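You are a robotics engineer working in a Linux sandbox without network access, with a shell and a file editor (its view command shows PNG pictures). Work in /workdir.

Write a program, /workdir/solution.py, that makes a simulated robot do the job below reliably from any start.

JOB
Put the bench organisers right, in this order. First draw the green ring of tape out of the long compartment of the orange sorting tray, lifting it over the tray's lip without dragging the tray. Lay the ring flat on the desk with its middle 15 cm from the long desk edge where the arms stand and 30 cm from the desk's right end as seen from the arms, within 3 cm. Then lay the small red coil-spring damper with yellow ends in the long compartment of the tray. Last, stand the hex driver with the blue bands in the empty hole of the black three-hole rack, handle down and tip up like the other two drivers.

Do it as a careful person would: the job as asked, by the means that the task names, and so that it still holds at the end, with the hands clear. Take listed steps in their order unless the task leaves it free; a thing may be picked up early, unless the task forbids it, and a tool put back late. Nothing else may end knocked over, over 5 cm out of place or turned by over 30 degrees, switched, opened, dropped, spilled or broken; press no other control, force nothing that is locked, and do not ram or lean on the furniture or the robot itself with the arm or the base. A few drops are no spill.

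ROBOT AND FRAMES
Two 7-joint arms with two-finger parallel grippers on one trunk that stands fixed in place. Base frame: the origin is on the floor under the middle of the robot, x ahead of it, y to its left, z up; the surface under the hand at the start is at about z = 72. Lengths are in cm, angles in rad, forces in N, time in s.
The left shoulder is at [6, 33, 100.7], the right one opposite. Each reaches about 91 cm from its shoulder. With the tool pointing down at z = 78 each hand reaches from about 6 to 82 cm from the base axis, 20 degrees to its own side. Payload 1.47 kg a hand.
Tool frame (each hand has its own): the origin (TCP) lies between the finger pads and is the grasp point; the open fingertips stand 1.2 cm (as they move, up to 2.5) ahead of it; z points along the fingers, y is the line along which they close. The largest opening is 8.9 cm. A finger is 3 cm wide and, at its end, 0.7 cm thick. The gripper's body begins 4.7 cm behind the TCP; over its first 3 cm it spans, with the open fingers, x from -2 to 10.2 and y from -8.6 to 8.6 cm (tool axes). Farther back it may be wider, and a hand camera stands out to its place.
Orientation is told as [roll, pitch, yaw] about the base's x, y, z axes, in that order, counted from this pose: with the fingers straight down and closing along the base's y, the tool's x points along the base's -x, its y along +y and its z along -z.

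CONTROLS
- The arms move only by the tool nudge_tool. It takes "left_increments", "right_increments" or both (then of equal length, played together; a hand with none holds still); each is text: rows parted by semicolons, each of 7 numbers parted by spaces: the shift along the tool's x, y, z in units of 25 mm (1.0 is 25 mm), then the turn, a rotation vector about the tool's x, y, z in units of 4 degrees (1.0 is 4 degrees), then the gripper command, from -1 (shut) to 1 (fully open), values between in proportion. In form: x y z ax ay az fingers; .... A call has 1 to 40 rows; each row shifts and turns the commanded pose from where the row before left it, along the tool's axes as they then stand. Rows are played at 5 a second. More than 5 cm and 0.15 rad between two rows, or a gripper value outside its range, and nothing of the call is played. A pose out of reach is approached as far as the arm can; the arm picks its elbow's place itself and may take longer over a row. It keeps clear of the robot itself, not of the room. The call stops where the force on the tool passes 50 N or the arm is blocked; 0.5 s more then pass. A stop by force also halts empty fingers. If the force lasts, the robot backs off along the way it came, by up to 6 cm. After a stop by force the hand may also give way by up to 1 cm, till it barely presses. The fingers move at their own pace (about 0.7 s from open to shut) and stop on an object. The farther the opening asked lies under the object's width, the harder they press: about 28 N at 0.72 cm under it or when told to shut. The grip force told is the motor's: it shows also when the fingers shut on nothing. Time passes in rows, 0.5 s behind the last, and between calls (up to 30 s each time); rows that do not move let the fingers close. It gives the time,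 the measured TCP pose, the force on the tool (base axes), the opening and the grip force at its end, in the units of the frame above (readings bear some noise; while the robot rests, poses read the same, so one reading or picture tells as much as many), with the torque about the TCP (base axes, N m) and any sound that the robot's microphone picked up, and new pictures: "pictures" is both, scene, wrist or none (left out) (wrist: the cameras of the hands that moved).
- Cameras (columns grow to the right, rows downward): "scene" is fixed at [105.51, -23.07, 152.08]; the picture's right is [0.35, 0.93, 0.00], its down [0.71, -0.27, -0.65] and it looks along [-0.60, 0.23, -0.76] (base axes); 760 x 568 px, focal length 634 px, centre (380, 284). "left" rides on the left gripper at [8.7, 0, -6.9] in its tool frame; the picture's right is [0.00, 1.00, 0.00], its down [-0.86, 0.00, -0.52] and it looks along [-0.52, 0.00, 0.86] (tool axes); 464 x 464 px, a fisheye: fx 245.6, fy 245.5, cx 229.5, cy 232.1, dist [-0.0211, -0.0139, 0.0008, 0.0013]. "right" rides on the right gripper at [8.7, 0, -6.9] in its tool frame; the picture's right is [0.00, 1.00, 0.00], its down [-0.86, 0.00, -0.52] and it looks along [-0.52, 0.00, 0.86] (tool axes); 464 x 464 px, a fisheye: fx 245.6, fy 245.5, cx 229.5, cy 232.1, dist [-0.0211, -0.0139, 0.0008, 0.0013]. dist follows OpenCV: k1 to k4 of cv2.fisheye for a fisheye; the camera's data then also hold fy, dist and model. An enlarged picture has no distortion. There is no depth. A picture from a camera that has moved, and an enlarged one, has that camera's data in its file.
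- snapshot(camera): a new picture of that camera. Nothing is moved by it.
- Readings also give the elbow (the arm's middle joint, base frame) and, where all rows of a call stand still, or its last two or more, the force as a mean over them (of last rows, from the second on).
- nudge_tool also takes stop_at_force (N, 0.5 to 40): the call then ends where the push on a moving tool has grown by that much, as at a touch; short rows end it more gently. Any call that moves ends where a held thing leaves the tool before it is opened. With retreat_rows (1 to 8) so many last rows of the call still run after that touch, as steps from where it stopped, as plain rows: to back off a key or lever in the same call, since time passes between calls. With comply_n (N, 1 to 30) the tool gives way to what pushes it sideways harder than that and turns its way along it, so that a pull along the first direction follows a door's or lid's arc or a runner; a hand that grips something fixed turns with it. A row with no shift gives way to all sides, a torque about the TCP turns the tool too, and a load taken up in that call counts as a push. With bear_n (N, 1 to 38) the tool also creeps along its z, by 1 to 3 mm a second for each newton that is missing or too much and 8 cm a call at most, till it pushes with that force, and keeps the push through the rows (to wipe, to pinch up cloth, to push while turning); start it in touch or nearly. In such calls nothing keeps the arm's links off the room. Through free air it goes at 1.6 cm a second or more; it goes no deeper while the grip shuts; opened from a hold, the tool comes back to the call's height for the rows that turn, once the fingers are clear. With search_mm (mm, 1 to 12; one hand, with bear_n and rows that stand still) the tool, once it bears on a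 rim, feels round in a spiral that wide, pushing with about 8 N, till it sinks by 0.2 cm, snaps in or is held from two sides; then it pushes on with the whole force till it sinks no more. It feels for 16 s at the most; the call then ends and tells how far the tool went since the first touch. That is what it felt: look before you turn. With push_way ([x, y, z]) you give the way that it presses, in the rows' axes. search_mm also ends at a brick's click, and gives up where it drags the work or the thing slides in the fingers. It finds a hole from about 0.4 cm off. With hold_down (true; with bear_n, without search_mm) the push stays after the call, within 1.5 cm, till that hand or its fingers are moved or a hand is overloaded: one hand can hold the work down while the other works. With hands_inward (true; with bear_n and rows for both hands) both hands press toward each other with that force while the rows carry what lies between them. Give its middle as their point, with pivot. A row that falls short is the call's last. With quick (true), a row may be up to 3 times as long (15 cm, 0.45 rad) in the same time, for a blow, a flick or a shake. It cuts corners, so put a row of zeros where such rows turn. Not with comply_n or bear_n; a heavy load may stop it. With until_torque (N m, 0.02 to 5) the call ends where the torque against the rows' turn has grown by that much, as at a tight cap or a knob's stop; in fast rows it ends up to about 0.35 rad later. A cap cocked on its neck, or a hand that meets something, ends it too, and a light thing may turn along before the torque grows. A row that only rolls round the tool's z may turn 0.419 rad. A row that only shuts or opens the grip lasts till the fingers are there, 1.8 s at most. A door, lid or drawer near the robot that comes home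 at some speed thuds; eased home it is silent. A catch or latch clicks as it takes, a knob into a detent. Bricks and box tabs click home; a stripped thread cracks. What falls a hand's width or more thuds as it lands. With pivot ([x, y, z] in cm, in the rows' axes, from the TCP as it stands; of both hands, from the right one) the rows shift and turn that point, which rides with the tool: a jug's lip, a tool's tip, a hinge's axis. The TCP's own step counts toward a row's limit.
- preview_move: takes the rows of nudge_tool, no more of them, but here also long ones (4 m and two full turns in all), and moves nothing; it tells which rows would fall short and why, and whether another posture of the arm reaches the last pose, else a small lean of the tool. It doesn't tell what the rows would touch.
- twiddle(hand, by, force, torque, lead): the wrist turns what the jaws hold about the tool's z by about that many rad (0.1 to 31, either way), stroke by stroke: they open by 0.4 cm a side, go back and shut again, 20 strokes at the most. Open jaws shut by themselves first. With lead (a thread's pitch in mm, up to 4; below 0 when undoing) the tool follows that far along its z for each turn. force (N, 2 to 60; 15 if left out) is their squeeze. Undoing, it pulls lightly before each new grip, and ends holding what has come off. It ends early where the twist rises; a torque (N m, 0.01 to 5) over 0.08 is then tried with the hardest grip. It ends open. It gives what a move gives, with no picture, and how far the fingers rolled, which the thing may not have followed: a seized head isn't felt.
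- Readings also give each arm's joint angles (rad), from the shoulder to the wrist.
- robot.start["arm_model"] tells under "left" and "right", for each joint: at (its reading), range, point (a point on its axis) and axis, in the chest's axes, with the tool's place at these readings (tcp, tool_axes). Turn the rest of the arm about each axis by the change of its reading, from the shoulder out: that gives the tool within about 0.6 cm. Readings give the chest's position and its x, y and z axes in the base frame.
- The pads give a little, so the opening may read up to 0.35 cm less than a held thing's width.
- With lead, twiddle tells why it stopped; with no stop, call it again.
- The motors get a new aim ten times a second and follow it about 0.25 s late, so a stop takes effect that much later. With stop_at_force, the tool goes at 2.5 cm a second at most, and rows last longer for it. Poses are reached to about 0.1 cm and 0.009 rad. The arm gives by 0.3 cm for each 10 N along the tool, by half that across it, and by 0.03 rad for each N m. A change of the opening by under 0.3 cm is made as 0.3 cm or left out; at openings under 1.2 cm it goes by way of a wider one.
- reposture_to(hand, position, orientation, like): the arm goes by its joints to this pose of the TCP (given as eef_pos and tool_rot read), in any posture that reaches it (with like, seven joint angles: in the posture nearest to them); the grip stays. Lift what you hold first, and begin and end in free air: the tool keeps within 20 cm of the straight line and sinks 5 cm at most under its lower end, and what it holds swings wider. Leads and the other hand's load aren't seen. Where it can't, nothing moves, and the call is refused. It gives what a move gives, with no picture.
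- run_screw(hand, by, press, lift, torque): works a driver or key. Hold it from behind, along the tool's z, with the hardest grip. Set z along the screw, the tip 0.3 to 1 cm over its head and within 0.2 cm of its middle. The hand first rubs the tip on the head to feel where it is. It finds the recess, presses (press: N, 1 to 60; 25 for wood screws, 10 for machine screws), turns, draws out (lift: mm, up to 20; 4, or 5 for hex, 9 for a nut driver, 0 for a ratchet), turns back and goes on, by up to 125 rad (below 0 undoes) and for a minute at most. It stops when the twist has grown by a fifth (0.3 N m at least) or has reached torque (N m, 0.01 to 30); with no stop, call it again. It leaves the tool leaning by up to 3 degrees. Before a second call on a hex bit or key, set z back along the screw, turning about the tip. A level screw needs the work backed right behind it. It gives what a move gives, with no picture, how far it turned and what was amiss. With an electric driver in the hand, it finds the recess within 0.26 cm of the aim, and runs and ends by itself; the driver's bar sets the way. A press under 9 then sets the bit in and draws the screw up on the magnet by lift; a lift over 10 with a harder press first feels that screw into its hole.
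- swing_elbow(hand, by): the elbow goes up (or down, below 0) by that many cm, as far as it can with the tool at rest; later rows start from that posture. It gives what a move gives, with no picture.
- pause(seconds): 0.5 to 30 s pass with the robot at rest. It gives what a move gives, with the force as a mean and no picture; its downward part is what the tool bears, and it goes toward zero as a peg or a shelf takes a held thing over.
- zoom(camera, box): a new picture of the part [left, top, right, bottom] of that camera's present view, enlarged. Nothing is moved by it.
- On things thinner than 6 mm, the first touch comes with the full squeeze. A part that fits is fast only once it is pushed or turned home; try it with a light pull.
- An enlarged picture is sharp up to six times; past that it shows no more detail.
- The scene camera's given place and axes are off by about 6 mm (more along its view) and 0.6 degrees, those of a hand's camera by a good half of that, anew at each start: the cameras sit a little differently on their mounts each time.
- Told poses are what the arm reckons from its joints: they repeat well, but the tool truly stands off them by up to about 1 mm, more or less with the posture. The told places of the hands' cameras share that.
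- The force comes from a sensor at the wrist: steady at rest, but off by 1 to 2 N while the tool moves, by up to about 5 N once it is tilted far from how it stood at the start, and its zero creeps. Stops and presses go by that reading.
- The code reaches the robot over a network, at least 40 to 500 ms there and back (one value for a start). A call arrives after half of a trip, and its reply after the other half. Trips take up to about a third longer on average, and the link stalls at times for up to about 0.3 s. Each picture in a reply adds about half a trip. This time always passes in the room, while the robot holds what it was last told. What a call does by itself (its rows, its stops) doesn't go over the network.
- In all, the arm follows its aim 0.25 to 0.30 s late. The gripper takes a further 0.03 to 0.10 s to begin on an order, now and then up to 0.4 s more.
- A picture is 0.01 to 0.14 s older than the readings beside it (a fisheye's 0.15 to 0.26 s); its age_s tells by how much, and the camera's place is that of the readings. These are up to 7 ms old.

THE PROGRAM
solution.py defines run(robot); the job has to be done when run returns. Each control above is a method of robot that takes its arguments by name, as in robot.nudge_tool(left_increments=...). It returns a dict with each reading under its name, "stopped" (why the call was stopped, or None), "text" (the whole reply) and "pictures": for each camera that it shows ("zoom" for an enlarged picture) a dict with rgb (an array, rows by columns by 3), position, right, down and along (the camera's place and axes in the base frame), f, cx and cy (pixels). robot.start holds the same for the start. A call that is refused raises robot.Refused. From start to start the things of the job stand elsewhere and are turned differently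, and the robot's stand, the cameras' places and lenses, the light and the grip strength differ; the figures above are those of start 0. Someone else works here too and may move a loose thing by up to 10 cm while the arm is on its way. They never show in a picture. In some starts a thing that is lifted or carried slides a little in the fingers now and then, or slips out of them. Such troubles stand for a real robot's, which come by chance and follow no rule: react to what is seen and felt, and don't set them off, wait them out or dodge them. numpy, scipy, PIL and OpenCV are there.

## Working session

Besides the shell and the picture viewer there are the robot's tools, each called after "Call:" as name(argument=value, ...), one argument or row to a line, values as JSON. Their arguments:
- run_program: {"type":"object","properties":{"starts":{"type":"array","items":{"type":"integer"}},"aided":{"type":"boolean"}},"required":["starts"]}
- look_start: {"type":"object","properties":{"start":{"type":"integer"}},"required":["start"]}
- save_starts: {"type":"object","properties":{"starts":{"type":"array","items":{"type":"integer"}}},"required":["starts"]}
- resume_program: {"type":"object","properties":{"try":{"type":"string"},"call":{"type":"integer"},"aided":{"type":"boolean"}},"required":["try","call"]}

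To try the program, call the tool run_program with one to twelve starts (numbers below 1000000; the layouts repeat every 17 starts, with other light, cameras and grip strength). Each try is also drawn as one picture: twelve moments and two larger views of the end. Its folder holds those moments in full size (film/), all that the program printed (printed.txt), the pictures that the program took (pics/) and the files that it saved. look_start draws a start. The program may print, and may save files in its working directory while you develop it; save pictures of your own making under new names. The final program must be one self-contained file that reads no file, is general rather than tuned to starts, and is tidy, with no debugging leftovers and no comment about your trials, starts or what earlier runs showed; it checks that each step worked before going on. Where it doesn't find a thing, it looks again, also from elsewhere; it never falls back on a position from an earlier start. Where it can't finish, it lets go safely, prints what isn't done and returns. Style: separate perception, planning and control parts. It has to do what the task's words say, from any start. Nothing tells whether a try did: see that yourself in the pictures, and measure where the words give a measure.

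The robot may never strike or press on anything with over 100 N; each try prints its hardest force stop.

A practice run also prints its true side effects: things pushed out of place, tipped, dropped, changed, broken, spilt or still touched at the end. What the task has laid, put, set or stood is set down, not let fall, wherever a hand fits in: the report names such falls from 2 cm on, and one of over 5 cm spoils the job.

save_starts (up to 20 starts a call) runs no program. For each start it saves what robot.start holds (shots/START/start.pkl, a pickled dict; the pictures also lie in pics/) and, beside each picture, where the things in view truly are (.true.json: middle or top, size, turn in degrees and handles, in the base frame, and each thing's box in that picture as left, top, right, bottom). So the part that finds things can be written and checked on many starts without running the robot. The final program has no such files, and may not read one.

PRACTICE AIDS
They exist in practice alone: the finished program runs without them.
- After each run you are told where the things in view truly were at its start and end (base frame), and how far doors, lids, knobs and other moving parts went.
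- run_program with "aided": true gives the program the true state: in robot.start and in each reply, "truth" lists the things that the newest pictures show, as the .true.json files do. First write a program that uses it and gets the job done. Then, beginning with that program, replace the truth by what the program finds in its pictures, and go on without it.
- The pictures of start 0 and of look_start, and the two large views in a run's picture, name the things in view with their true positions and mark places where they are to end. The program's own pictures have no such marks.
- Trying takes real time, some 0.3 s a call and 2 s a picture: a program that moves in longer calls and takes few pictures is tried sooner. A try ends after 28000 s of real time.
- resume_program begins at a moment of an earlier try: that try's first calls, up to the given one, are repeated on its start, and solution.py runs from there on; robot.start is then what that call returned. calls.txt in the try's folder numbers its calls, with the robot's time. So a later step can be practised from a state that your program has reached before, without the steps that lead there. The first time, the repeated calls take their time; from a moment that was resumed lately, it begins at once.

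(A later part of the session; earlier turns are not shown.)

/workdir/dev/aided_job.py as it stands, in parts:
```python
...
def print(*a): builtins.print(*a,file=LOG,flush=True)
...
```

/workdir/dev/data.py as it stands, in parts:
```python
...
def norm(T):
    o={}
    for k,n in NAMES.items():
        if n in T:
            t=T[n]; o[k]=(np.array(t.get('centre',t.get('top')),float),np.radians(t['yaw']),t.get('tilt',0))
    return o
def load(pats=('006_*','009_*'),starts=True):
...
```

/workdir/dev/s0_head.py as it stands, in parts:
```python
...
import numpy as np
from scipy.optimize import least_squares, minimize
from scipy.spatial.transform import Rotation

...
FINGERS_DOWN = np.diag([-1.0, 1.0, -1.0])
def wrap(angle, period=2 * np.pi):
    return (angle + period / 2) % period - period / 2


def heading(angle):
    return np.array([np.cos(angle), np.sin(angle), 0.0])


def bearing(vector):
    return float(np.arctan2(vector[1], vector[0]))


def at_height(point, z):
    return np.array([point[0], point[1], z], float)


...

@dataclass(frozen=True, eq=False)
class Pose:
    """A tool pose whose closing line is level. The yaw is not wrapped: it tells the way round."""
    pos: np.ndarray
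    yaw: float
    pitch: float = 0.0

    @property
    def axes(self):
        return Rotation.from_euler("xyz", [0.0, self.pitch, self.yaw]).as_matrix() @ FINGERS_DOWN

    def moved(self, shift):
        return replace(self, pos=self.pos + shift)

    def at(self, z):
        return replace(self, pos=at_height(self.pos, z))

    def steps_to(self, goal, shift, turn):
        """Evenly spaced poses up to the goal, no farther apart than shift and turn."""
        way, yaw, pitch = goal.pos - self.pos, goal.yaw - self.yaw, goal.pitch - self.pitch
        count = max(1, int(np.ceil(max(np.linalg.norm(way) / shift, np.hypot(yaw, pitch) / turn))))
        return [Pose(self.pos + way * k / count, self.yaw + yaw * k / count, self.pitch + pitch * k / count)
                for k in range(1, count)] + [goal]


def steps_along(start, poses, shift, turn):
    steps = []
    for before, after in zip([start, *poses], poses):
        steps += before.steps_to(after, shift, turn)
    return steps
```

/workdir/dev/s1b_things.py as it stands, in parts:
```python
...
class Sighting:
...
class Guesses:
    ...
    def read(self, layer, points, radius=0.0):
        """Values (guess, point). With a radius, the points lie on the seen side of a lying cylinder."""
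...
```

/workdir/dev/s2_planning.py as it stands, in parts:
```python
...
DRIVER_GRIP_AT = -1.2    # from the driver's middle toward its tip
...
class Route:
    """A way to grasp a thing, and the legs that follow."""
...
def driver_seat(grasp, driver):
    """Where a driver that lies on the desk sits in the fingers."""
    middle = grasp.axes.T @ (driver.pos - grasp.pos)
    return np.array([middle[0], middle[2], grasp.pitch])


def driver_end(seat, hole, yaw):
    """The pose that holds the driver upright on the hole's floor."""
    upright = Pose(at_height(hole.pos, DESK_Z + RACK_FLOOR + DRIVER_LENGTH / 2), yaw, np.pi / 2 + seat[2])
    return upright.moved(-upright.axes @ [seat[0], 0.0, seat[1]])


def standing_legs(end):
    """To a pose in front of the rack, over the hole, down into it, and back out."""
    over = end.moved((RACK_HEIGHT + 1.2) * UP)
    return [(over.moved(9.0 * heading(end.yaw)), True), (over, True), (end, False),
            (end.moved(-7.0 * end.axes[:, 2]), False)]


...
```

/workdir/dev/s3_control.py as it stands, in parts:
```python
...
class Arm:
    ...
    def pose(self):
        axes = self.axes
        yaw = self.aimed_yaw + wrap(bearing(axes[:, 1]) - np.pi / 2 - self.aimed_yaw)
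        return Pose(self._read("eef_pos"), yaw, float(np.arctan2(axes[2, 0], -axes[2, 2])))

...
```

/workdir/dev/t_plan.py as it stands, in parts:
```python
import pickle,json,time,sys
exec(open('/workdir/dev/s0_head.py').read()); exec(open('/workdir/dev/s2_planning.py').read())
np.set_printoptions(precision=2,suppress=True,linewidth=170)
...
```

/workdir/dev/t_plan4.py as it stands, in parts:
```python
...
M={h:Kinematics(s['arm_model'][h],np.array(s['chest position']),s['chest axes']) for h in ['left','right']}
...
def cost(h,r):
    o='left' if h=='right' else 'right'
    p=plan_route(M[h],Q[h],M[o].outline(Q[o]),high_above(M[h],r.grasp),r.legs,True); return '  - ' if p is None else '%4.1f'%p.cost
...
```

```bash
cd /workdir; cat dev/aided_job.py; ls dev runs
```

```text
import pickle,builtins
LOG=open('log.txt','w')
def print(*a): builtins.print(*a,file=LOG,flush=True)
class View:
    def __init__(s,p): s.p=p
T={}; SH=[]; TAG=['']
def tc(n): t=T[n]; return np.array(t.get('centre',t.get('top')),float),np.radians(t['yaw'])
_call=Station.call
def call(st,control,**a):
    r=_call(st,control,**a); note(st,r)
    h=a.get('hand') or ('left' if 'left_increments' in a else 'right' if 'right_increments' in a else None)
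    if h: print(control[:3],h[0],np.round(r[h+'_eef_pos'],1),np.round(r[h+'_joint angles'],1),r[h+'_width'],r['t'],(r['stopped'] or '')[:150])
    return r
Station.call=call
REL={}
def note(st,r):
    for t in r.get('truth',[]):
        n=t['name']
        if n=='sorting tray' and 'top' in t: n='comp'
        o=T.get(n); T[n]=t
        c=lambda t:np.array(t.get('centre',t.get('top')))
        if not o or 'moves' in t or n in ('wheel nut','ball bearing','rod end'): continue
        held=[a for a in st.arms.values() if np.linalg.norm(a.pose.pos-c(t))<5 and a.aimed_opening<a.opening-0.5]
        if held and any(k in n for k in ['tape','damper','blue']):
            a=held[0]; rel=a.axes.T@(c(t)-a.pose.pos)
            if n not in REL or np.abs(REL[n]-rel).max()>0.2: print('  *held',n,np.round(rel,2),t.get('yaw'),t.get('tilt'),a.opening,r.get('t')); REL[n]=rel
        elif np.abs(c(o)-c(t)).max()>0.25: print('  *moved',n,c(o),o.get('yaw'),'->',c(t),t.get('yaw'),t.get('tilt'),TAG[0],r.get('t'))
    for c,p in r.get('pictures',{}).items():
        SH.append(dict(cam=c,pic=p,truth=dict(T),tag=TAG[0],tools={h:(a.pose.pos,a.axes,a.opening) for h,a in st.arms.items()}))
def rise(arm):
    if arm.pose.pos[2]<84: arm.shift(UP*(84-arm.pose.pos[2]))
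    if arm.pose.pos[2]<TRAVEL_Z-1: arm.shift(high_above(arm.model,arm.pose).pos-arm.pose.pos,3)
def goto(arm,pose):
    rise(arm)
    arm.run(arm.plan([],pose).steps)
def park(arm): goto(arm,Pose(np.array([32,55 if arm.side=='left' else -55,104.]),0.8 if arm.side=='left' else -0.8))
def best(opts):
    o=[(plan_route(a.model,a.joints,a.other.outline[:,:6],s,l,True),a,s,l) for a,s,l in opts]; o=[x for x in o if x[0]]
    print('  plans',[(x[1].side,round(x[0].cost,2)) for x in o])
    if not o: raise Setback('no plan')
    return min(o,key=lambda x:x[0].cost)
def simple(st,name,sides,yaw0,goal,gyaw,zg,w0,w1,w2,zp):
    for k in range(4):
      try:
        c,yaw=tc(name); yaw=yaw0 if yaw0 is not None else yaw
        opts=[]
        for side in sides:
            for y in [yaw,yaw+np.pi]:
                g=Pose(at_height(c,zg),y); e=Pose(at_height(goal,zp),y+(wrap(gyaw-y,np.pi) if gyaw is not None else 0))
                opts.append((st.arms[side],high_above(st.arms[side].model,g),[(g.at(82),0),(g,0),(g.at(79),0),(e.at(79),1),(e,0),(e.at(84),0)]))
        pl,a,s,l=best(opts)
        if abs(a.other.pose.pos[1])<54: park(a.other)
        a.aimed_opening=FULL_OPENING
        a.run(a.plan(l,s).up_to(s)); TAG[0]=name+' high'; a.look(c,10)
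        if flat_distance(tc(name)[0],c)>0.5: continue
        g=l[1][0]; a.aimed_opening=w0; a.move(g.at(82)); TAG[0]=name+' low'; a.snapshot()
        if flat_distance(tc(name)[0],c)>0.5: a.move(s); continue
        a.move(g.moved(UP*2.3)); a.feel(g); a.set_fingers(w1); TAG[0]=name+' grasp'; a.snapshot()
        a.move(g.at(79),pace=1); e=l[4][0]; a.run(a.plan([(e.at(79),1),(e,0)]).steps[:-1],pace=2); TAG[0]=name+' carried'; a.snapshot()
        a.move(e.moved(UP*1),pace=1)
        a.feel(e.moved(-UP*1)); a.set_fingers(w2); rise(a); TAG[0]=name+' done'; a.look(goal,10)
        return
      except Setback as x:
        print('  SETBACK',x); TAG[0]=name+' setback'; a.set_fingers(w0); rise(a); a.snapshot(); st.snapshot('scene')
def run(robot):
  st=Station(robot); note(st,robot.start); L,R=st.arms['left'],st.arms['right']
  try:
    TAG[0]='survey'
    for a,y in ([(L,22),(R,-22)] if R.pose.pos[1]<-L.pose.pos[1] else [(R,-22),(L,22)]):
        goto(a,Pose(np.array([38,y,108.]),0.)); a.snapshot()
    for a,n,r in [(L,'spare damper',9),(R,'blue banded hex driver',12),(R,'left rack hole',12),(L,'comp',14)]:
        if n in T: TAG[0]='check '+n; a.look(tc(n)[0]+UP*(6 if 'rack' in n else 0),r)
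    TAG[0]='survey'
    park(L); park(R); st.snapshot('scene')
    dyaw=tc('desk front')[1]+np.pi/2
    goal=tc('desk front')[0]+heading(dyaw)*1-heading(dyaw+np.pi/2)*48
    simple(st,'insulating tape',['right','left'],dyaw,goal,None,74.85,8.0,5,8,74.5)
    simple(st,'spare damper',['left','right'],None,tc('comp')[0],tc('comp')[1],74.7,4,0,2.6,75.0)
    rise(R); park(L) if L.pose.pos[1]<54 else 0; a=R; hole,ry=tc('left rack hole'); ry+=np.pi/2; TAG[0]='rack'
    a.set_fingers(8.9)
    for y in [ry-np.pi/2,ry+np.pi/2]:
        goto(a,Pose(at_height(hole+heading(y)*8.7,TRAVEL_Z),y)); a.look(hole+UP*4.6-heading(ry+np.pi/2)*3,8)
    B=np.radians(15); name='blue banded hex driver'
    for k in range(4):
      try:
        c,yaw=tc(name); yaw+=np.pi/2
        g=Pose(c+heading(yaw)*0.8,yaw,-B); g=g.moved(-g.axes[:,2]*2.1).at(74.85); end=g.axes.T@(c+heading(yaw)*8.4-g.pos)
        opts=[]
        d=wrap(ry+np.pi-yaw)
        for turn in [d,d-np.copysign(2*np.pi,d)]:
            e=Pose(hole,yaw+turn,np.pi/2-B); e=e.moved(-e.axes@end); up=e.moved(UP*6); mid=up.moved(-heading(ry)*9)
            opts.append((a,high_above(a.model,g),[(g.at(84),1),(g,0),(g.at(80),0),(mid,1),(up,1),(e,0),(e.moved(-e.axes[:,2]*6),0)]))
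        pl,a,s,l=best(opts); a.run(pl.up_to(s)); TAG[0]='driver high'; a.look(c,12)
        if flat_distance(tc(name)[0],c)>0.5: continue
        a.aimed_opening=4; a.run(pl.up_to(l[0][0])[1:]); TAG[0]='driver low'; a.snapshot()
        if flat_distance(tc(name)[0],c)>0.5: a.move(s); continue
        a.move(g.moved(UP*1.8)); a.feel(g.moved(-UP*0.5)); a.set_fingers(0); TAG[0]='driver grasp'; a.snapshot(); st.zoom('right',[130,40,330,380])
        a.move(g.at(80),pace=1); mid,up,e,out=[x[0] for x in l[3:]]
        pl=a.plan(l[3:]); a.run(pl.up_to(mid),pace=2); TAG[0]='driver mid'; a.snapshot();st.zoom('right',[130,40,330,380])
        a.run(a.plan(l[4:]).up_to(up),pace=1.5); a.move(up); TAG[0]='driver over'; a.snapshot();
        b=st.scene.box_around(hole+UP*9,13)
        if b: st.zoom('scene',b)
        print('  over',tc(name)[0]-hole,T[name]['tilt'])
        a.feel(e.moved(-UP*1),pace=.3); print('  depth',a.pose.pos-e.pos); a.snapshot()
        if a.pose.pos[2]>e.pos[2]+2: raise Setback('rim')
        a.set_fingers(2.4); a.move(a.pose.moved(-e.axes[:,2]*6),pace=1); TAG[0]='driver done'; a.snapshot(); a.move(a.pose.at(100)); break
      except Setback as x:
        print('  SETBACK',x); TAG[0]='driver setback'; a.snapshot(); st.snapshot('scene'); break
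  finally:
    pickle.dump(SH,open('shots.pkl','wb'))
dev:
aided_job.py
data.py
kin0.py
probe2.py
probe3.py
probe4.py
probe5.py
probe6.py
s0_head.py
s1a_camera.py
s1b_things.py
s1c_desk.py
s2_planning.py
s3_control.py
t_col.py
t_desk.py
t_find.py
t_plan.py
t_plan2.py
t_plan3.py
t_plan4.py
t_seat.py
tile.py

runs:
002_start0
003_start0
004_start10
005_start0
006_start10
006_start13
006_start14
006_start3
007_start10
008_start0
009_start18
009_start19
009_start21
009_start22
009_start23
009_start24
009_start25
009_start26
010_start0
010_start17
```

View /workdir/start0/pics/000_scene.png

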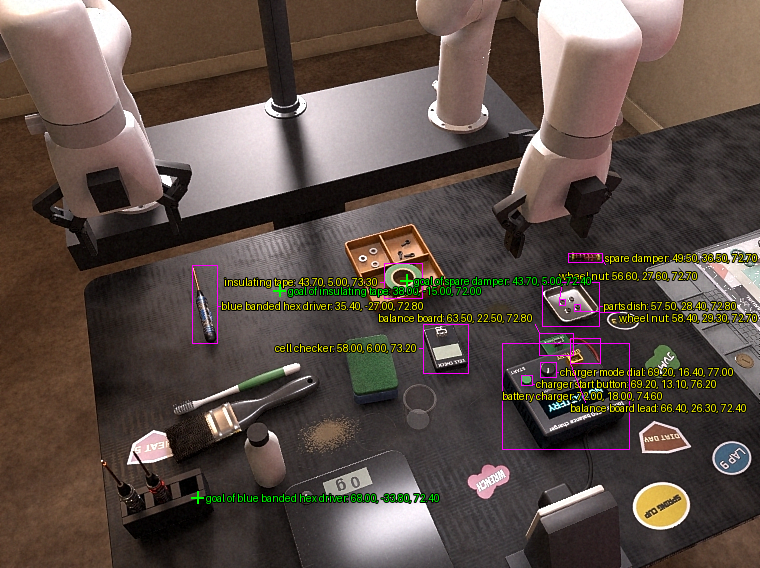

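```bash
cd /workdir; cat dev/data.py; cat dev/t_plan4.py; cat dev/t_find.py; ls shots | head -30; python3 -c "
import json
d=json.load(open('shots/0/pics/000_scene.true.json'))
for t in (d if isinstance(d,list) else d.get('things',d)): print(t)
" | cut -c1-220
```

```text
import pickle,glob,json,numpy as np,os
NAMES={'tape':'insulating tape','damper':'spare damper','driver':'blue banded hex driver','hole':'left rack hole','bay':'comp','desk':'desk front'}
def norm(T):
    o={}
    for k,n in NAMES.items():
        if n in T:
            t=T[n]; o[k]=(np.array(t.get('centre',t.get('top')),float),np.radians(t['yaw']),t.get('tilt',0))
    return o
def load(pats=('006_*','009_*'),starts=True):
    if starts:
        for k in range(17):
            s=pickle.load(open(f'/workdir/shots/{k}/start.pkl','rb')); T={}
            for c in s['pictures']:
                for t in json.load(open(f'/workdir/shots/{k}/pics/000_{c}.true.json'))['things']:
                    T['comp' if t['name']=='sorting tray' and 'top' in t else t['name']]=t
            for c,p in s['pictures'].items(): yield dict(id=f's{k}:{c}',run=f's{k}',cam=c,pic=p,truth=norm(T),tag='start')
    for pat in pats:
        for d in sorted(glob.glob('/workdir/runs/'+pat)):
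            if not os.path.exists(d+'/shots.pkl'): continue
            r=os.path.basename(d).replace('_start','.')
            for i,s in enumerate(pickle.load(open(d+'/shots.pkl','rb'))):
                yield dict(s,id=f'{r}:{i}',run=r,truth=norm(s['truth']),tag=s['tag'] or 'start')
import sys,time; sys.path.insert(0,'/workdir/dev')
from data import *
exec(''.join(open(f'/workdir/dev/{n}.py').read() for n in ['s0_head','s1a_camera','s1b_things','s1c_desk','s2_planning']))
s=pickle.load(open('/workdir/shots/0/start.pkl','rb'))
M={h:Kinematics(s['arm_model'][h],np.array(s['chest position']),s['chest axes']) for h in ['left','right']}
far=np.array([[[0,500,0.]]]); Q={}
for h,sg in (('left',1),('right',-1)):
    Q[h]=plan_route(M[h],np.array(s[h+'_joint angles']),far,Pose(np.array([32,55*sg,104.]),.8*sg),[],True).steps[0][1]
def cost(h,r):
    o='left' if h=='right' else 'right'
    p=plan_route(M[h],Q[h],M[o].outline(Q[o]),high_above(M[h],r.grasp),r.legs,True); return '  - ' if p is None else '%4.1f'%p.cost
seen=set()
def S(T,k,z,dy): return Sighting(at_height(T[k][0],z),T[k][1]+dy,1)
if __name__=='__main__':
  for d in load(pats=()):
    if d['cam']!='scene': continue
    T=d['truth']; y=T['desk'][1]+np.pi/2; tray=Sighting(at_height(T['bay'][0]-3.7*heading(y),74.2),y,1)
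    goal=T['desk'][0]+heading(y)-48*heading(y+np.pi/2); dr=S(T,'driver',72.8,-np.pi/2); hole=S(T,'hole',77,0)
    print(d['run'],'tape',*[cost(h,r) for h in M for r in tape_routes(S(T,'tape',74,0),tray,goal)],'| damper',np.round(T['damper'][0][:2]),*[cost(h,r) for h in M for r in damper_routes(S(T,'damper',72.7,0),tray)],'| driver',dr.pos[:2],*[cost('right',r) for r in driver_routes(dr,hole,M['right'].shoulder)],flush=True)
import sys,time,collections; sys.path.insert(0,'/workdir/dev')
from data import *
exec(''.join(open(f'/workdir/dev/{n}.py').read() for n in ['s0_head','s1a_camera','s1b_things']))
K={'tape':TAPE,'tray':TRAY,'damper':DAMPER,'driver':DRIVER,'hole':HOLE}
name=sys.argv[1]; kind=K[name]; pats=sys.argv[2].split(',') if len(sys.argv)>2 else ('006_*','009_*')
R=collections.defaultdict(list)
for s in load(pats,starts=len(sys.argv)<=2):
    T=s['truth']; tag=s['tag']
    if any(k in tag for k in ['grasp','carried','mid','over','setback']): continue
    key='bay' if name=='tray' else name
    if key not in T: continue
    c,y,_=T[key]; y+=np.pi/2 if name in('tray','driver') else 0
    if name=='tray': c=c-3.7*heading(y)
    if name=='driver': y+=np.pi
    if name=='hole' and 'done' in tag and 'driver' in tag: continue
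    if c[2]>75: continue
    cam=Camera.of(s['pic']); px=cam.project(at_height(c,kind.z)); m=30
    vis=bool(np.all(px>m) and np.all(px<np.array(cam.size)-m))
    if cam.fisheye is not None: vis&=px[1]<340 and np.hypot(*(px-232))<225
    if not vis and name=='tray': continue
    own={'tape':'tape','tray':'tape','damper':'damper','driver':'driver','hole':'rack'}[name] in tag or (name=='tray' and ('comp' in tag or 'damper done' in tag))
    t=time.process_time(); v=View(s['pic'])
    f=find(v,kind,c+[2,-2,0],10) if name=='tray' else find(v,kind,np.array([50.,0,0]),65); t=time.process_time()-t
    good=[x for x in f if flat_distance(x.pos,c)<2.5]; bad=[x for x in f if flat_distance(x.pos,c)>4]
    g=good[0] if good else None; per={'tape':1e-6,'tray':np.pi,'damper':np.pi}.get(name,2*np.pi)
    grp=(s['cam'] if s['cam'] in('scene','zoom') else 'wrist')+' '+(tag.split()[0] if tag.startswith('check') and own else tag.split()[-1] if own or tag in('start','survey') else 'other')
    R[grp].append((s['id'],vis,g.score if g else 0,flat_distance(g.pos,c) if g else np.nan,abs(np.degrees(wrap(g.yaw-y,per))) if g else np.nan,bad[0].score if bad else 0,np.round(bad[0].pos[:2]) if bad else None,t))
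for g,L in sorted(R.items()):
    V=[x for x in L if x[1]]; w=max(L,key=lambda x:x[5]); line=f'{g:14s} n{len(V):3d}'
    if V:
        sc=np.array([x[2] for x in V]); line+=' score '+' '.join('%.2f'%v for v in np.percentile(sc,[0,10,50,100]))+' err %.2f %.2f yaw %.1f %.1f'%(np.nanmedian([x[3] for x in V]),np.nanmax([x[3] for x in V]),np.nanmedian([x[4] for x in V]),np.nanmax([x[4] for x in V]))+f' beaten {sum(x[5]>=x[2] for x in V)} worst {min(V,key=lambda x:x[2])[0]}'
    print(line,'| false %.2f'%w[5],w[0],w[6],'t%.1f'%max(x[7] for x in L))
0
1
10
11
12
13
14
15
16
2
3
4
5
6
7
8
9
{'name': 'insulating tape', 'centre': [43.7, 5.0, 73.3], 'size': [6.2, 6.2, 1.9], 'yaw': -90.0, 'tilt': 0, 'foot_top_z': [72.4, 74.3], 'box': [384, 263, 422, 298]}
{'name': 'desk front', 'top': [37.0, 33.0, 72.0], 'size': [132.0, 25.0], 'yaw': -90.0}
{'name': 'spare damper', 'centre': [49.5, 36.5, 72.7], 'size': [5.6, 1.4, 1.4], 'yaw': -115.0, 'tilt': 0, 'foot_top_z': [72.0, 73.4], 'box': [568, 253, 602, 262]}
{'name': 'sorting tray', 'top': [43.7, 5.0, 72.4], 'size': [11.6, 6.4], 'yaw': -90.0}
{'name': 'blue banded hex driver', 'centre': [35.4, -27.0, 72.8], 'size': [1.6, 1.6, 16.8], 'yaw': -90.0, 'tilt': 90, 'foot_top_z': [72.0, 73.6], 'box': [192, 265, 217, 343]}
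{'name': 'left rack hole', 'top': [68.0, -33.8, 72.4], 'size': [2.1, 2.1], 'yaw': -90.0}
{'name': 'charger mode dial', 'centre': [69.2, 16.4, 77.0], 'handles': [[69.2, 16.4, 77.2]], 'moves': 'turns', 'axis': [0.0, 0.0, -1.0], 'pivot': [69.2, 16.4, 76.0], 'now': 35.0, 'shut_open': [-35.0, 35.0], 'box': [540, 
{'name': 'charger start button', 'centre': [69.2, 13.1, 76.2], 'handles': [[69.2, 13.1, 76.5]], 'moves': 'slides', 'axis': [0.0, 0.0, -1.0], 'now': -0.0, 'shut_open': [0.0, 0.2], 'box': [521, 375, 532, 385]}
{'name': 'balance board', 'centre': [63.5, 22.5, 72.8], 'size': [4.5, 3.0, 1.5], 'yaw': -90.0, 'tilt': 0, 'foot_top_z': [72.0, 73.5], 'box': [539, 333, 573, 355]}
{'name': 'battery charger', 'centre': [72.0, 18.0, 74.6], 'size': [13.5, 11.5, 5.2], 'yaw': -90.0, 'tilt': 0, 'foot_top_z': [72.0, 77.2], 'box': [502, 343, 629, 449]}
{'name': 'wheel nut', 'centre': [58.4, 27.6, 72.7], 'size': [0.9, 0.8, 0.6], 'yaw': -30.0, 'tilt': 0, 'foot_top_z': [72.4, 73.0]}
{'name': 'wheel nut', 'centre': [56.6, 27.6, 72.7], 'size': [0.9, 0.8, 0.6], 'yaw': -70.0, 'tilt': 0, 'foot_top_z': [72.4, 73.0], 'box': [559, 299, 565, 305]}
{'name': 'balance board lead', 'centre': [66.4, 26.3, 72.4], 'corners': [[69.0, 24.7, 73.2], [69.0, 26.2, 72.6], [63.8, 26.3, 72.3], [63.5, 24.7, 72.3]], 'top_z': 73.2, 'box': [570, 338, 600, 363]}
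{'name': 'parts dish', 'centre': [57.5, 28.4, 72.8], 'size': [7.0, 7.0, 1.6], 'yaw': -90.0, 'tilt': 0, 'foot_top_z': [72.0, 73.6], 'box': [542, 282, 599, 326]}
{'name': 'cell checker', 'centre': [58.0, 6.0, 73.2], 'size': [5.0, 7.5, 2.3], 'yaw': -98.0, 'tilt': 0, 'foot_top_z': [72.0, 74.3], 'box': [423, 324, 468, 373]}
{'name': 'wheel nut', 'centre': [58.4, 29.3, 72.7], 'size': [0.9, 0.8, 0.6], 'yaw': -50.0, 'tilt': 0, 'foot_top_z': [72.4, 73.0], 'box': [574, 304, 580, 311]}
```

```bash
cd /workdir; grep -h '\*moved blue' runs/006_start13/*.txt runs/009_start19/log.txt runs/009_start24/log.txt | cut -c1-150; python3 - <<'E'
import sys; sys.path.insert(0,'dev')
from data import *
for d in load(pats=()):
    if d['cam']=='scene':
        T=d['truth']; print(d['run'],'damper',T['damper'][0][:2],round(np.degrees(T['damper'][1])),'driver',T['driver'][0][:2],round(np.degrees(T['driver'][1])),'hole',T['hole'][0][:2],'desk',T['desk'][0][:2])
for d in load(pats=('006_start13','009_start19','009_start24'),starts=False):
    if 'driver' in d['tag']: print(d['id'],d['tag'],d['truth']['driver'][0],round(np.degrees(d['truth']['driver'][1])))
E
```

```text
  *moved blue banded hex driver [ 30.4 -27.   72.8] -90.0 -> [ 35.4 -25.1  72.8] -91.0 90 driver low 91.2
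  *moved blue banded hex driver [ 35.4 -25.1  72.8] -91.0 -> [ 38.4 -24.1  72.8] -91.0 90 driver low 94.2
  *moved blue banded hex driver [ 35.4 -22.   72.8] -90.0 -> [ 40.4 -18.6  72.8] -91.0 90 driver low 105.1
  *moved blue banded hex driver [ 40.4 -18.6  72.8] -91.0 -> [ 43.  -17.   72.8] -91.0 90 driver low 108.2
  *moved blue banded hex driver [ 30.4 -17.   72.8] -90.0 -> [ 29.  -23.1  72.8] -88.0 90 driver low 104.2
  *moved blue banded hex driver [ 29.  -23.1  72.8] -88.0 -> [ 28.3 -26.2  72.8] -86.0 90 driver low 107.2
s0 damper [49.5 36.5] -115 driver [ 35.4 -27. ] -90 hole [ 68.  -33.8] desk [37. 33.]
s1 damper [25.4  7.7] -61 driver [ 35.4 -22. ] -90 hole [ 68.  -28.8] desk [37. 38.]
s2 damper [37.1 52.1] -93 driver [ 35.4 -22. ] -90 hole [ 68.  -28.8] desk [37. 38.]
s3 damper [32.5 28.2] 178 driver [ 35.4 -17. ] -90 hole [ 68.  -23.8] desk [37. 43.]
s4 damper [41.  36.1] -95 driver [ 30.4 -22. ] -90 hole [ 63.  -28.8] desk [32. 38.]
s5 damper [42.1 28.4] 107 driver [ 35.4 -17. ] -90 hole [ 68.  -23.8] desk [37. 43.]
s6 damper [40.3 25.9] 19 driver [ 30.4 -22. ] -90 hole [ 63.  -28.8] desk [32. 38.]
s7 damper [35.3 28.8] 136 driver [ 30.4 -17. ] -90 hole [ 63.  -23.8] desk [32. 43.]
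s8 damper [27.5 29.6] 133 driver [ 30.4 -22. ] -90 hole [ 63.  -28.8] desk [32. 38.]
s9 damper [30.1 23.1] -154 driver [ 30.4 -22. ] -90 hole [ 63.  -28.8] desk [32. 38.]
s10 damper [23.6 32.3] -74 driver [ 30.4 -32. ] -90 hole [ 63.  -38.8] desk [32. 28.]
s11 damper [32.9 43.8] -44 driver [ 35.4 -17. ] -90 hole [ 68.  -23.8] desk [37. 43.]
s12 damper [23.7 41.2] -141 driver [ 30.4 -17. ] -90 hole [ 63.  -23.8] desk [32. 43.]
s13 damper [23.5 21.6] 67 driver [ 30.4 -27. ] -90 hole [ 63.  -33.8] desk [32. 33.]
s14 damper [74.4 43.2] -59 driver [41.3 -1.7] -135 hole [ 59.5 -29.5] desk [84.8 39.6]
s15 damper [38.7 29.7] 169 driver [ 30.4 -17. ] -90 hole [ 63.  -23.8] desk [32. 43.]
s16 damper [37.6 52.3] -162 driver [ 30.4 -22. ] -90 hole [ 63.  -28.8] desk [32. 38.]
006.13:18 driver high [ 30.4 -27.   72.8] -90
006.13:19 driver low [ 30.4 -27.   72.8] -90
006.13:20 driver grasp [ 38.4 -24.1  72.8] -91
006.13:21 driver grasp [ 38.4 -24.1  72.8] -91
006.13:22 driver mid [ 38.4 -24.1  72.8] -91
006.13:23 driver mid [ 38.4 -24.1  72.8] -91
006.13:24 driver over [ 38.4 -24.1  72.8] -91
006.13:25 driver over [ 38.4 -24.1  72.8] -91
006.13:26 driver over [ 38.4 -24.1  72.8] -91
006.13:27 driver done [ 38.4 -24.1  72.8] -91
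009.19:6 check blue banded hex driver [ 35.4 -22.   72.8] -90
009.19:22 driver high [ 35.4 -22.   72.8] -90
009.19:23 driver low [ 35.4 -22.   72.8] -90
009.19:24 driver grasp [ 43.  -17.   72.8] -91
009.19:25 driver grasp [ 43.  -17.   72.8] -91
009.19:26 driver mid [ 43.  -17.   72.8] -91
009.19:27 driver mid [ 43.  -17.   72.8] -91
009.19:28 driver over [ 43.  -17.   72.8] -91
009.19:29 driver over [ 43.  -17.   72.8] -91
009.19:30 driver over [ 43.  -17.   72.8] -91
009.19:31 driver done [ 43.  -17.   72.8] -91
009.24:6 check blue banded hex driver [ 30.4 -17.   72.8] -90
009.24:22 driver high [ 30.4 -17.   72.8] -90
009.24:23 driver low [ 30.4 -17.   72.8] -90
009.24:24 driver grasp [ 28.3 -26.2  72.8] -86
009.24:25 driver grasp [ 28.3 -26.2  72.8] -86
009.24:26 driver mid [ 28.3 -26.2  72.8] -86
009.24:27 driver mid [ 28.3 -26.2  72.8] -86
009.24:28 driver over [ 28.3 -26.2  72.8] -86
009.24:29 driver over [ 28.3 -26.2  72.8] -86
009.24:30 driver over [ 28.3 -26.2  72.8] -86
009.24:31 driver done [ 28.3 -26.2  72.8] -86
```

```bash
cd /workdir; python3 - <<'E'
import re
p='dev/s0_head.py'; s=open(p).read()
a=s.index('@dataclass(frozen=True, eq=False)\nclass Pose'); b=s.index('def steps_along')
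s=s[:a]+'''@dataclass(frozen=True, eq=False)
class Pose:
    """A tool pose: the roll tilts the closing line out of the level, and the pitch turns about that line.

    The yaw is not wrapped: it tells the way round.
    """
    pos: np.ndarray
    yaw: float
    pitch: float = 0.0
    roll: float = 0.0

    @property
    def axes(self):
        return Rotation.from_euler("ZXY", [self.yaw, self.roll, self.pitch]).as_matrix() @ FINGERS_DOWN

    @property
    def angles(self):
        return np.array([self.yaw, self.pitch, self.roll])

    def moved(self, shift):
        return replace(self, pos=self.pos + shift)

    def at(self, z):
        return replace(self, pos=at_height(self.pos, z))

    def steps_to(self, goal, shift, turn):
        """Evenly spaced poses up to the goal, no farther apart than shift and turn."""
        way, swing = goal.pos - self.pos, goal.angles - self.angles
        count = max(1, int(np.ceil(max(np.linalg.norm(way) / shift, np.linalg.norm(swing) / turn))))
        return [Pose(self.pos + way * k / count, *(self.angles + swing * k / count)) for k in range(1, count)] + [goal]


'''+s[b:]
s=s.replace("from scipy.optimize import least_squares, minimize\n","")
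open(p,'w').write(s)
p='dev/s3_control.py'; s=open(p).read()
s=s.replace("float(np.arctan2(axes[2, 0], -axes[2, 2])))","np.arctan2(axes[2, 0], -axes[2, 2]), np.arcsin(axes[2, 1]))")
open(p,'w').write(s)
E
cat > dev/t_plan5.py <<'E'
from t_plan4 import *
import t_plan4
def routes(driver,hole,lean,roll):
    shoulder=M['right'].shoulder
    facing = bearing(shoulder - hole.pos); facing += wrap(hole.yaw + np.pi / 2 - facing, np.pi)
    grasp = Pose(driver.pos + DRIVER_GRIP_AT * heading(driver.yaw), driver.yaw + np.pi, -lean, roll)
    grasp = grasp.moved(-grasp.axes[:, 2] * 2.1)
    turn = wrap(facing - grasp.yaw)
    return [Route(grasp, standing_legs(driver_end(driver_seat(grasp, driver), hole, yaw))) for yaw in (grasp.yaw + turn, grasp.yaw + turn - np.copysign(2 * np.pi, turn))]
for x in (27.5,30.4):
  for y in (-40,-36,-32,-28,-24):
    dr=Sighting(np.array([x,y,72.8]),np.pi,1); hole=Sighting(np.array([63,-38.8,77.]),-np.pi/2,1)
    print(x,y,*[' | %.2f %4.1f:'%(l,r)+' '.join(cost('right',q) for q in routes(dr,hole,l,r)) for l in (.26,.16) for r in (0,.2,-.2)],flush=True)
E
cd dev; time python3 t_plan5.py
```

```text
27.5 -40  | 0.26  0.0:  -   2.8  | 0.26  0.2: 2.0  2.4  | 0.26 -0.2:  -    -   | 0.16  0.0: 2.1   -   | 0.16  0.2: 1.6   -   | 0.16 -0.2:  -    - 
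27.5 -36  | 0.26  0.0:  -    -   | 0.26  0.2:  -    -   | 0.26 -0.2:  -    -   | 0.16  0.0: 3.1   -   | 0.16  0.2: 2.4   -   | 0.16 -0.2:  -    - 
27.5 -32  | 0.26  0.0:  -    -   | 0.26  0.2:  -    -   | 0.26 -0.2:  -    -   | 0.16  0.0:  -    -   | 0.16  0.2:  -    -   | 0.16 -0.2: 3.6   - 
27.5 -28  | 0.26  0.0:  -    -   | 0.26  0.2:  -    -   | 0.26 -0.2: 4.2  3.1  | 0.16  0.0: 2.8   -   | 0.16  0.2: 2.7   -   | 0.16 -0.2: 2.1   - 
27.5 -24  | 0.26  0.0:  -    -   | 0.26  0.2:  -   3.5  | 0.26 -0.2: 1.4  2.3  | 0.16  0.0: 2.0   -   | 0.16  0.2: 1.8   -   | 0.16 -0.2: 1.3   - 
30.4 -40  | 0.26  0.0:  -    -   | 0.26  0.2: 1.4  2.0  | 0.26 -0.2:  -    -   | 0.16  0.0: 1.5   -   | 0.16  0.2: 1.3   -   | 0.16 -0.2: 1.7   - 
30.4 -36  | 0.26  0.0:  -   2.4  | 0.26  0.2: 1.7  2.4  | 0.26 -0.2:  -    -   | 0.16  0.0: 1.7   -   | 0.16  0.2: 1.3   -   | 0.16 -0.2: 1.7   - 
30.4 -32  | 0.26  0.0:  -    -   | 0.26  0.2: 3.0  2.7  | 0.26 -0.2:  -    -   | 0.16  0.0: 1.8   -   | 0.16  0.2: 1.7   -   | 0.16 -0.2: 1.3   - 
30.4 -28  | 0.26  0.0:  -    -   | 0.26  0.2: 3.1  3.0  | 0.26 -0.2: 1.3  2.2  | 0.16  0.0: 1.6   -   | 0.16  0.2: 1.5   -   | 0.16 -0.2: 1.2   - 
30.4 -24  | 0.26  0.0: 1.4   -   | 0.26  0.2:  -   2.7  | 0.26 -0.2: 0.7  2.1  | 0.16  0.0: 1.1   -   | 0.16  0.2: 1.4   -   | 0.16 -0.2: 1.0   - 
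real	0m34.776s
user	0m34.129s
sys	0m0.730s
```

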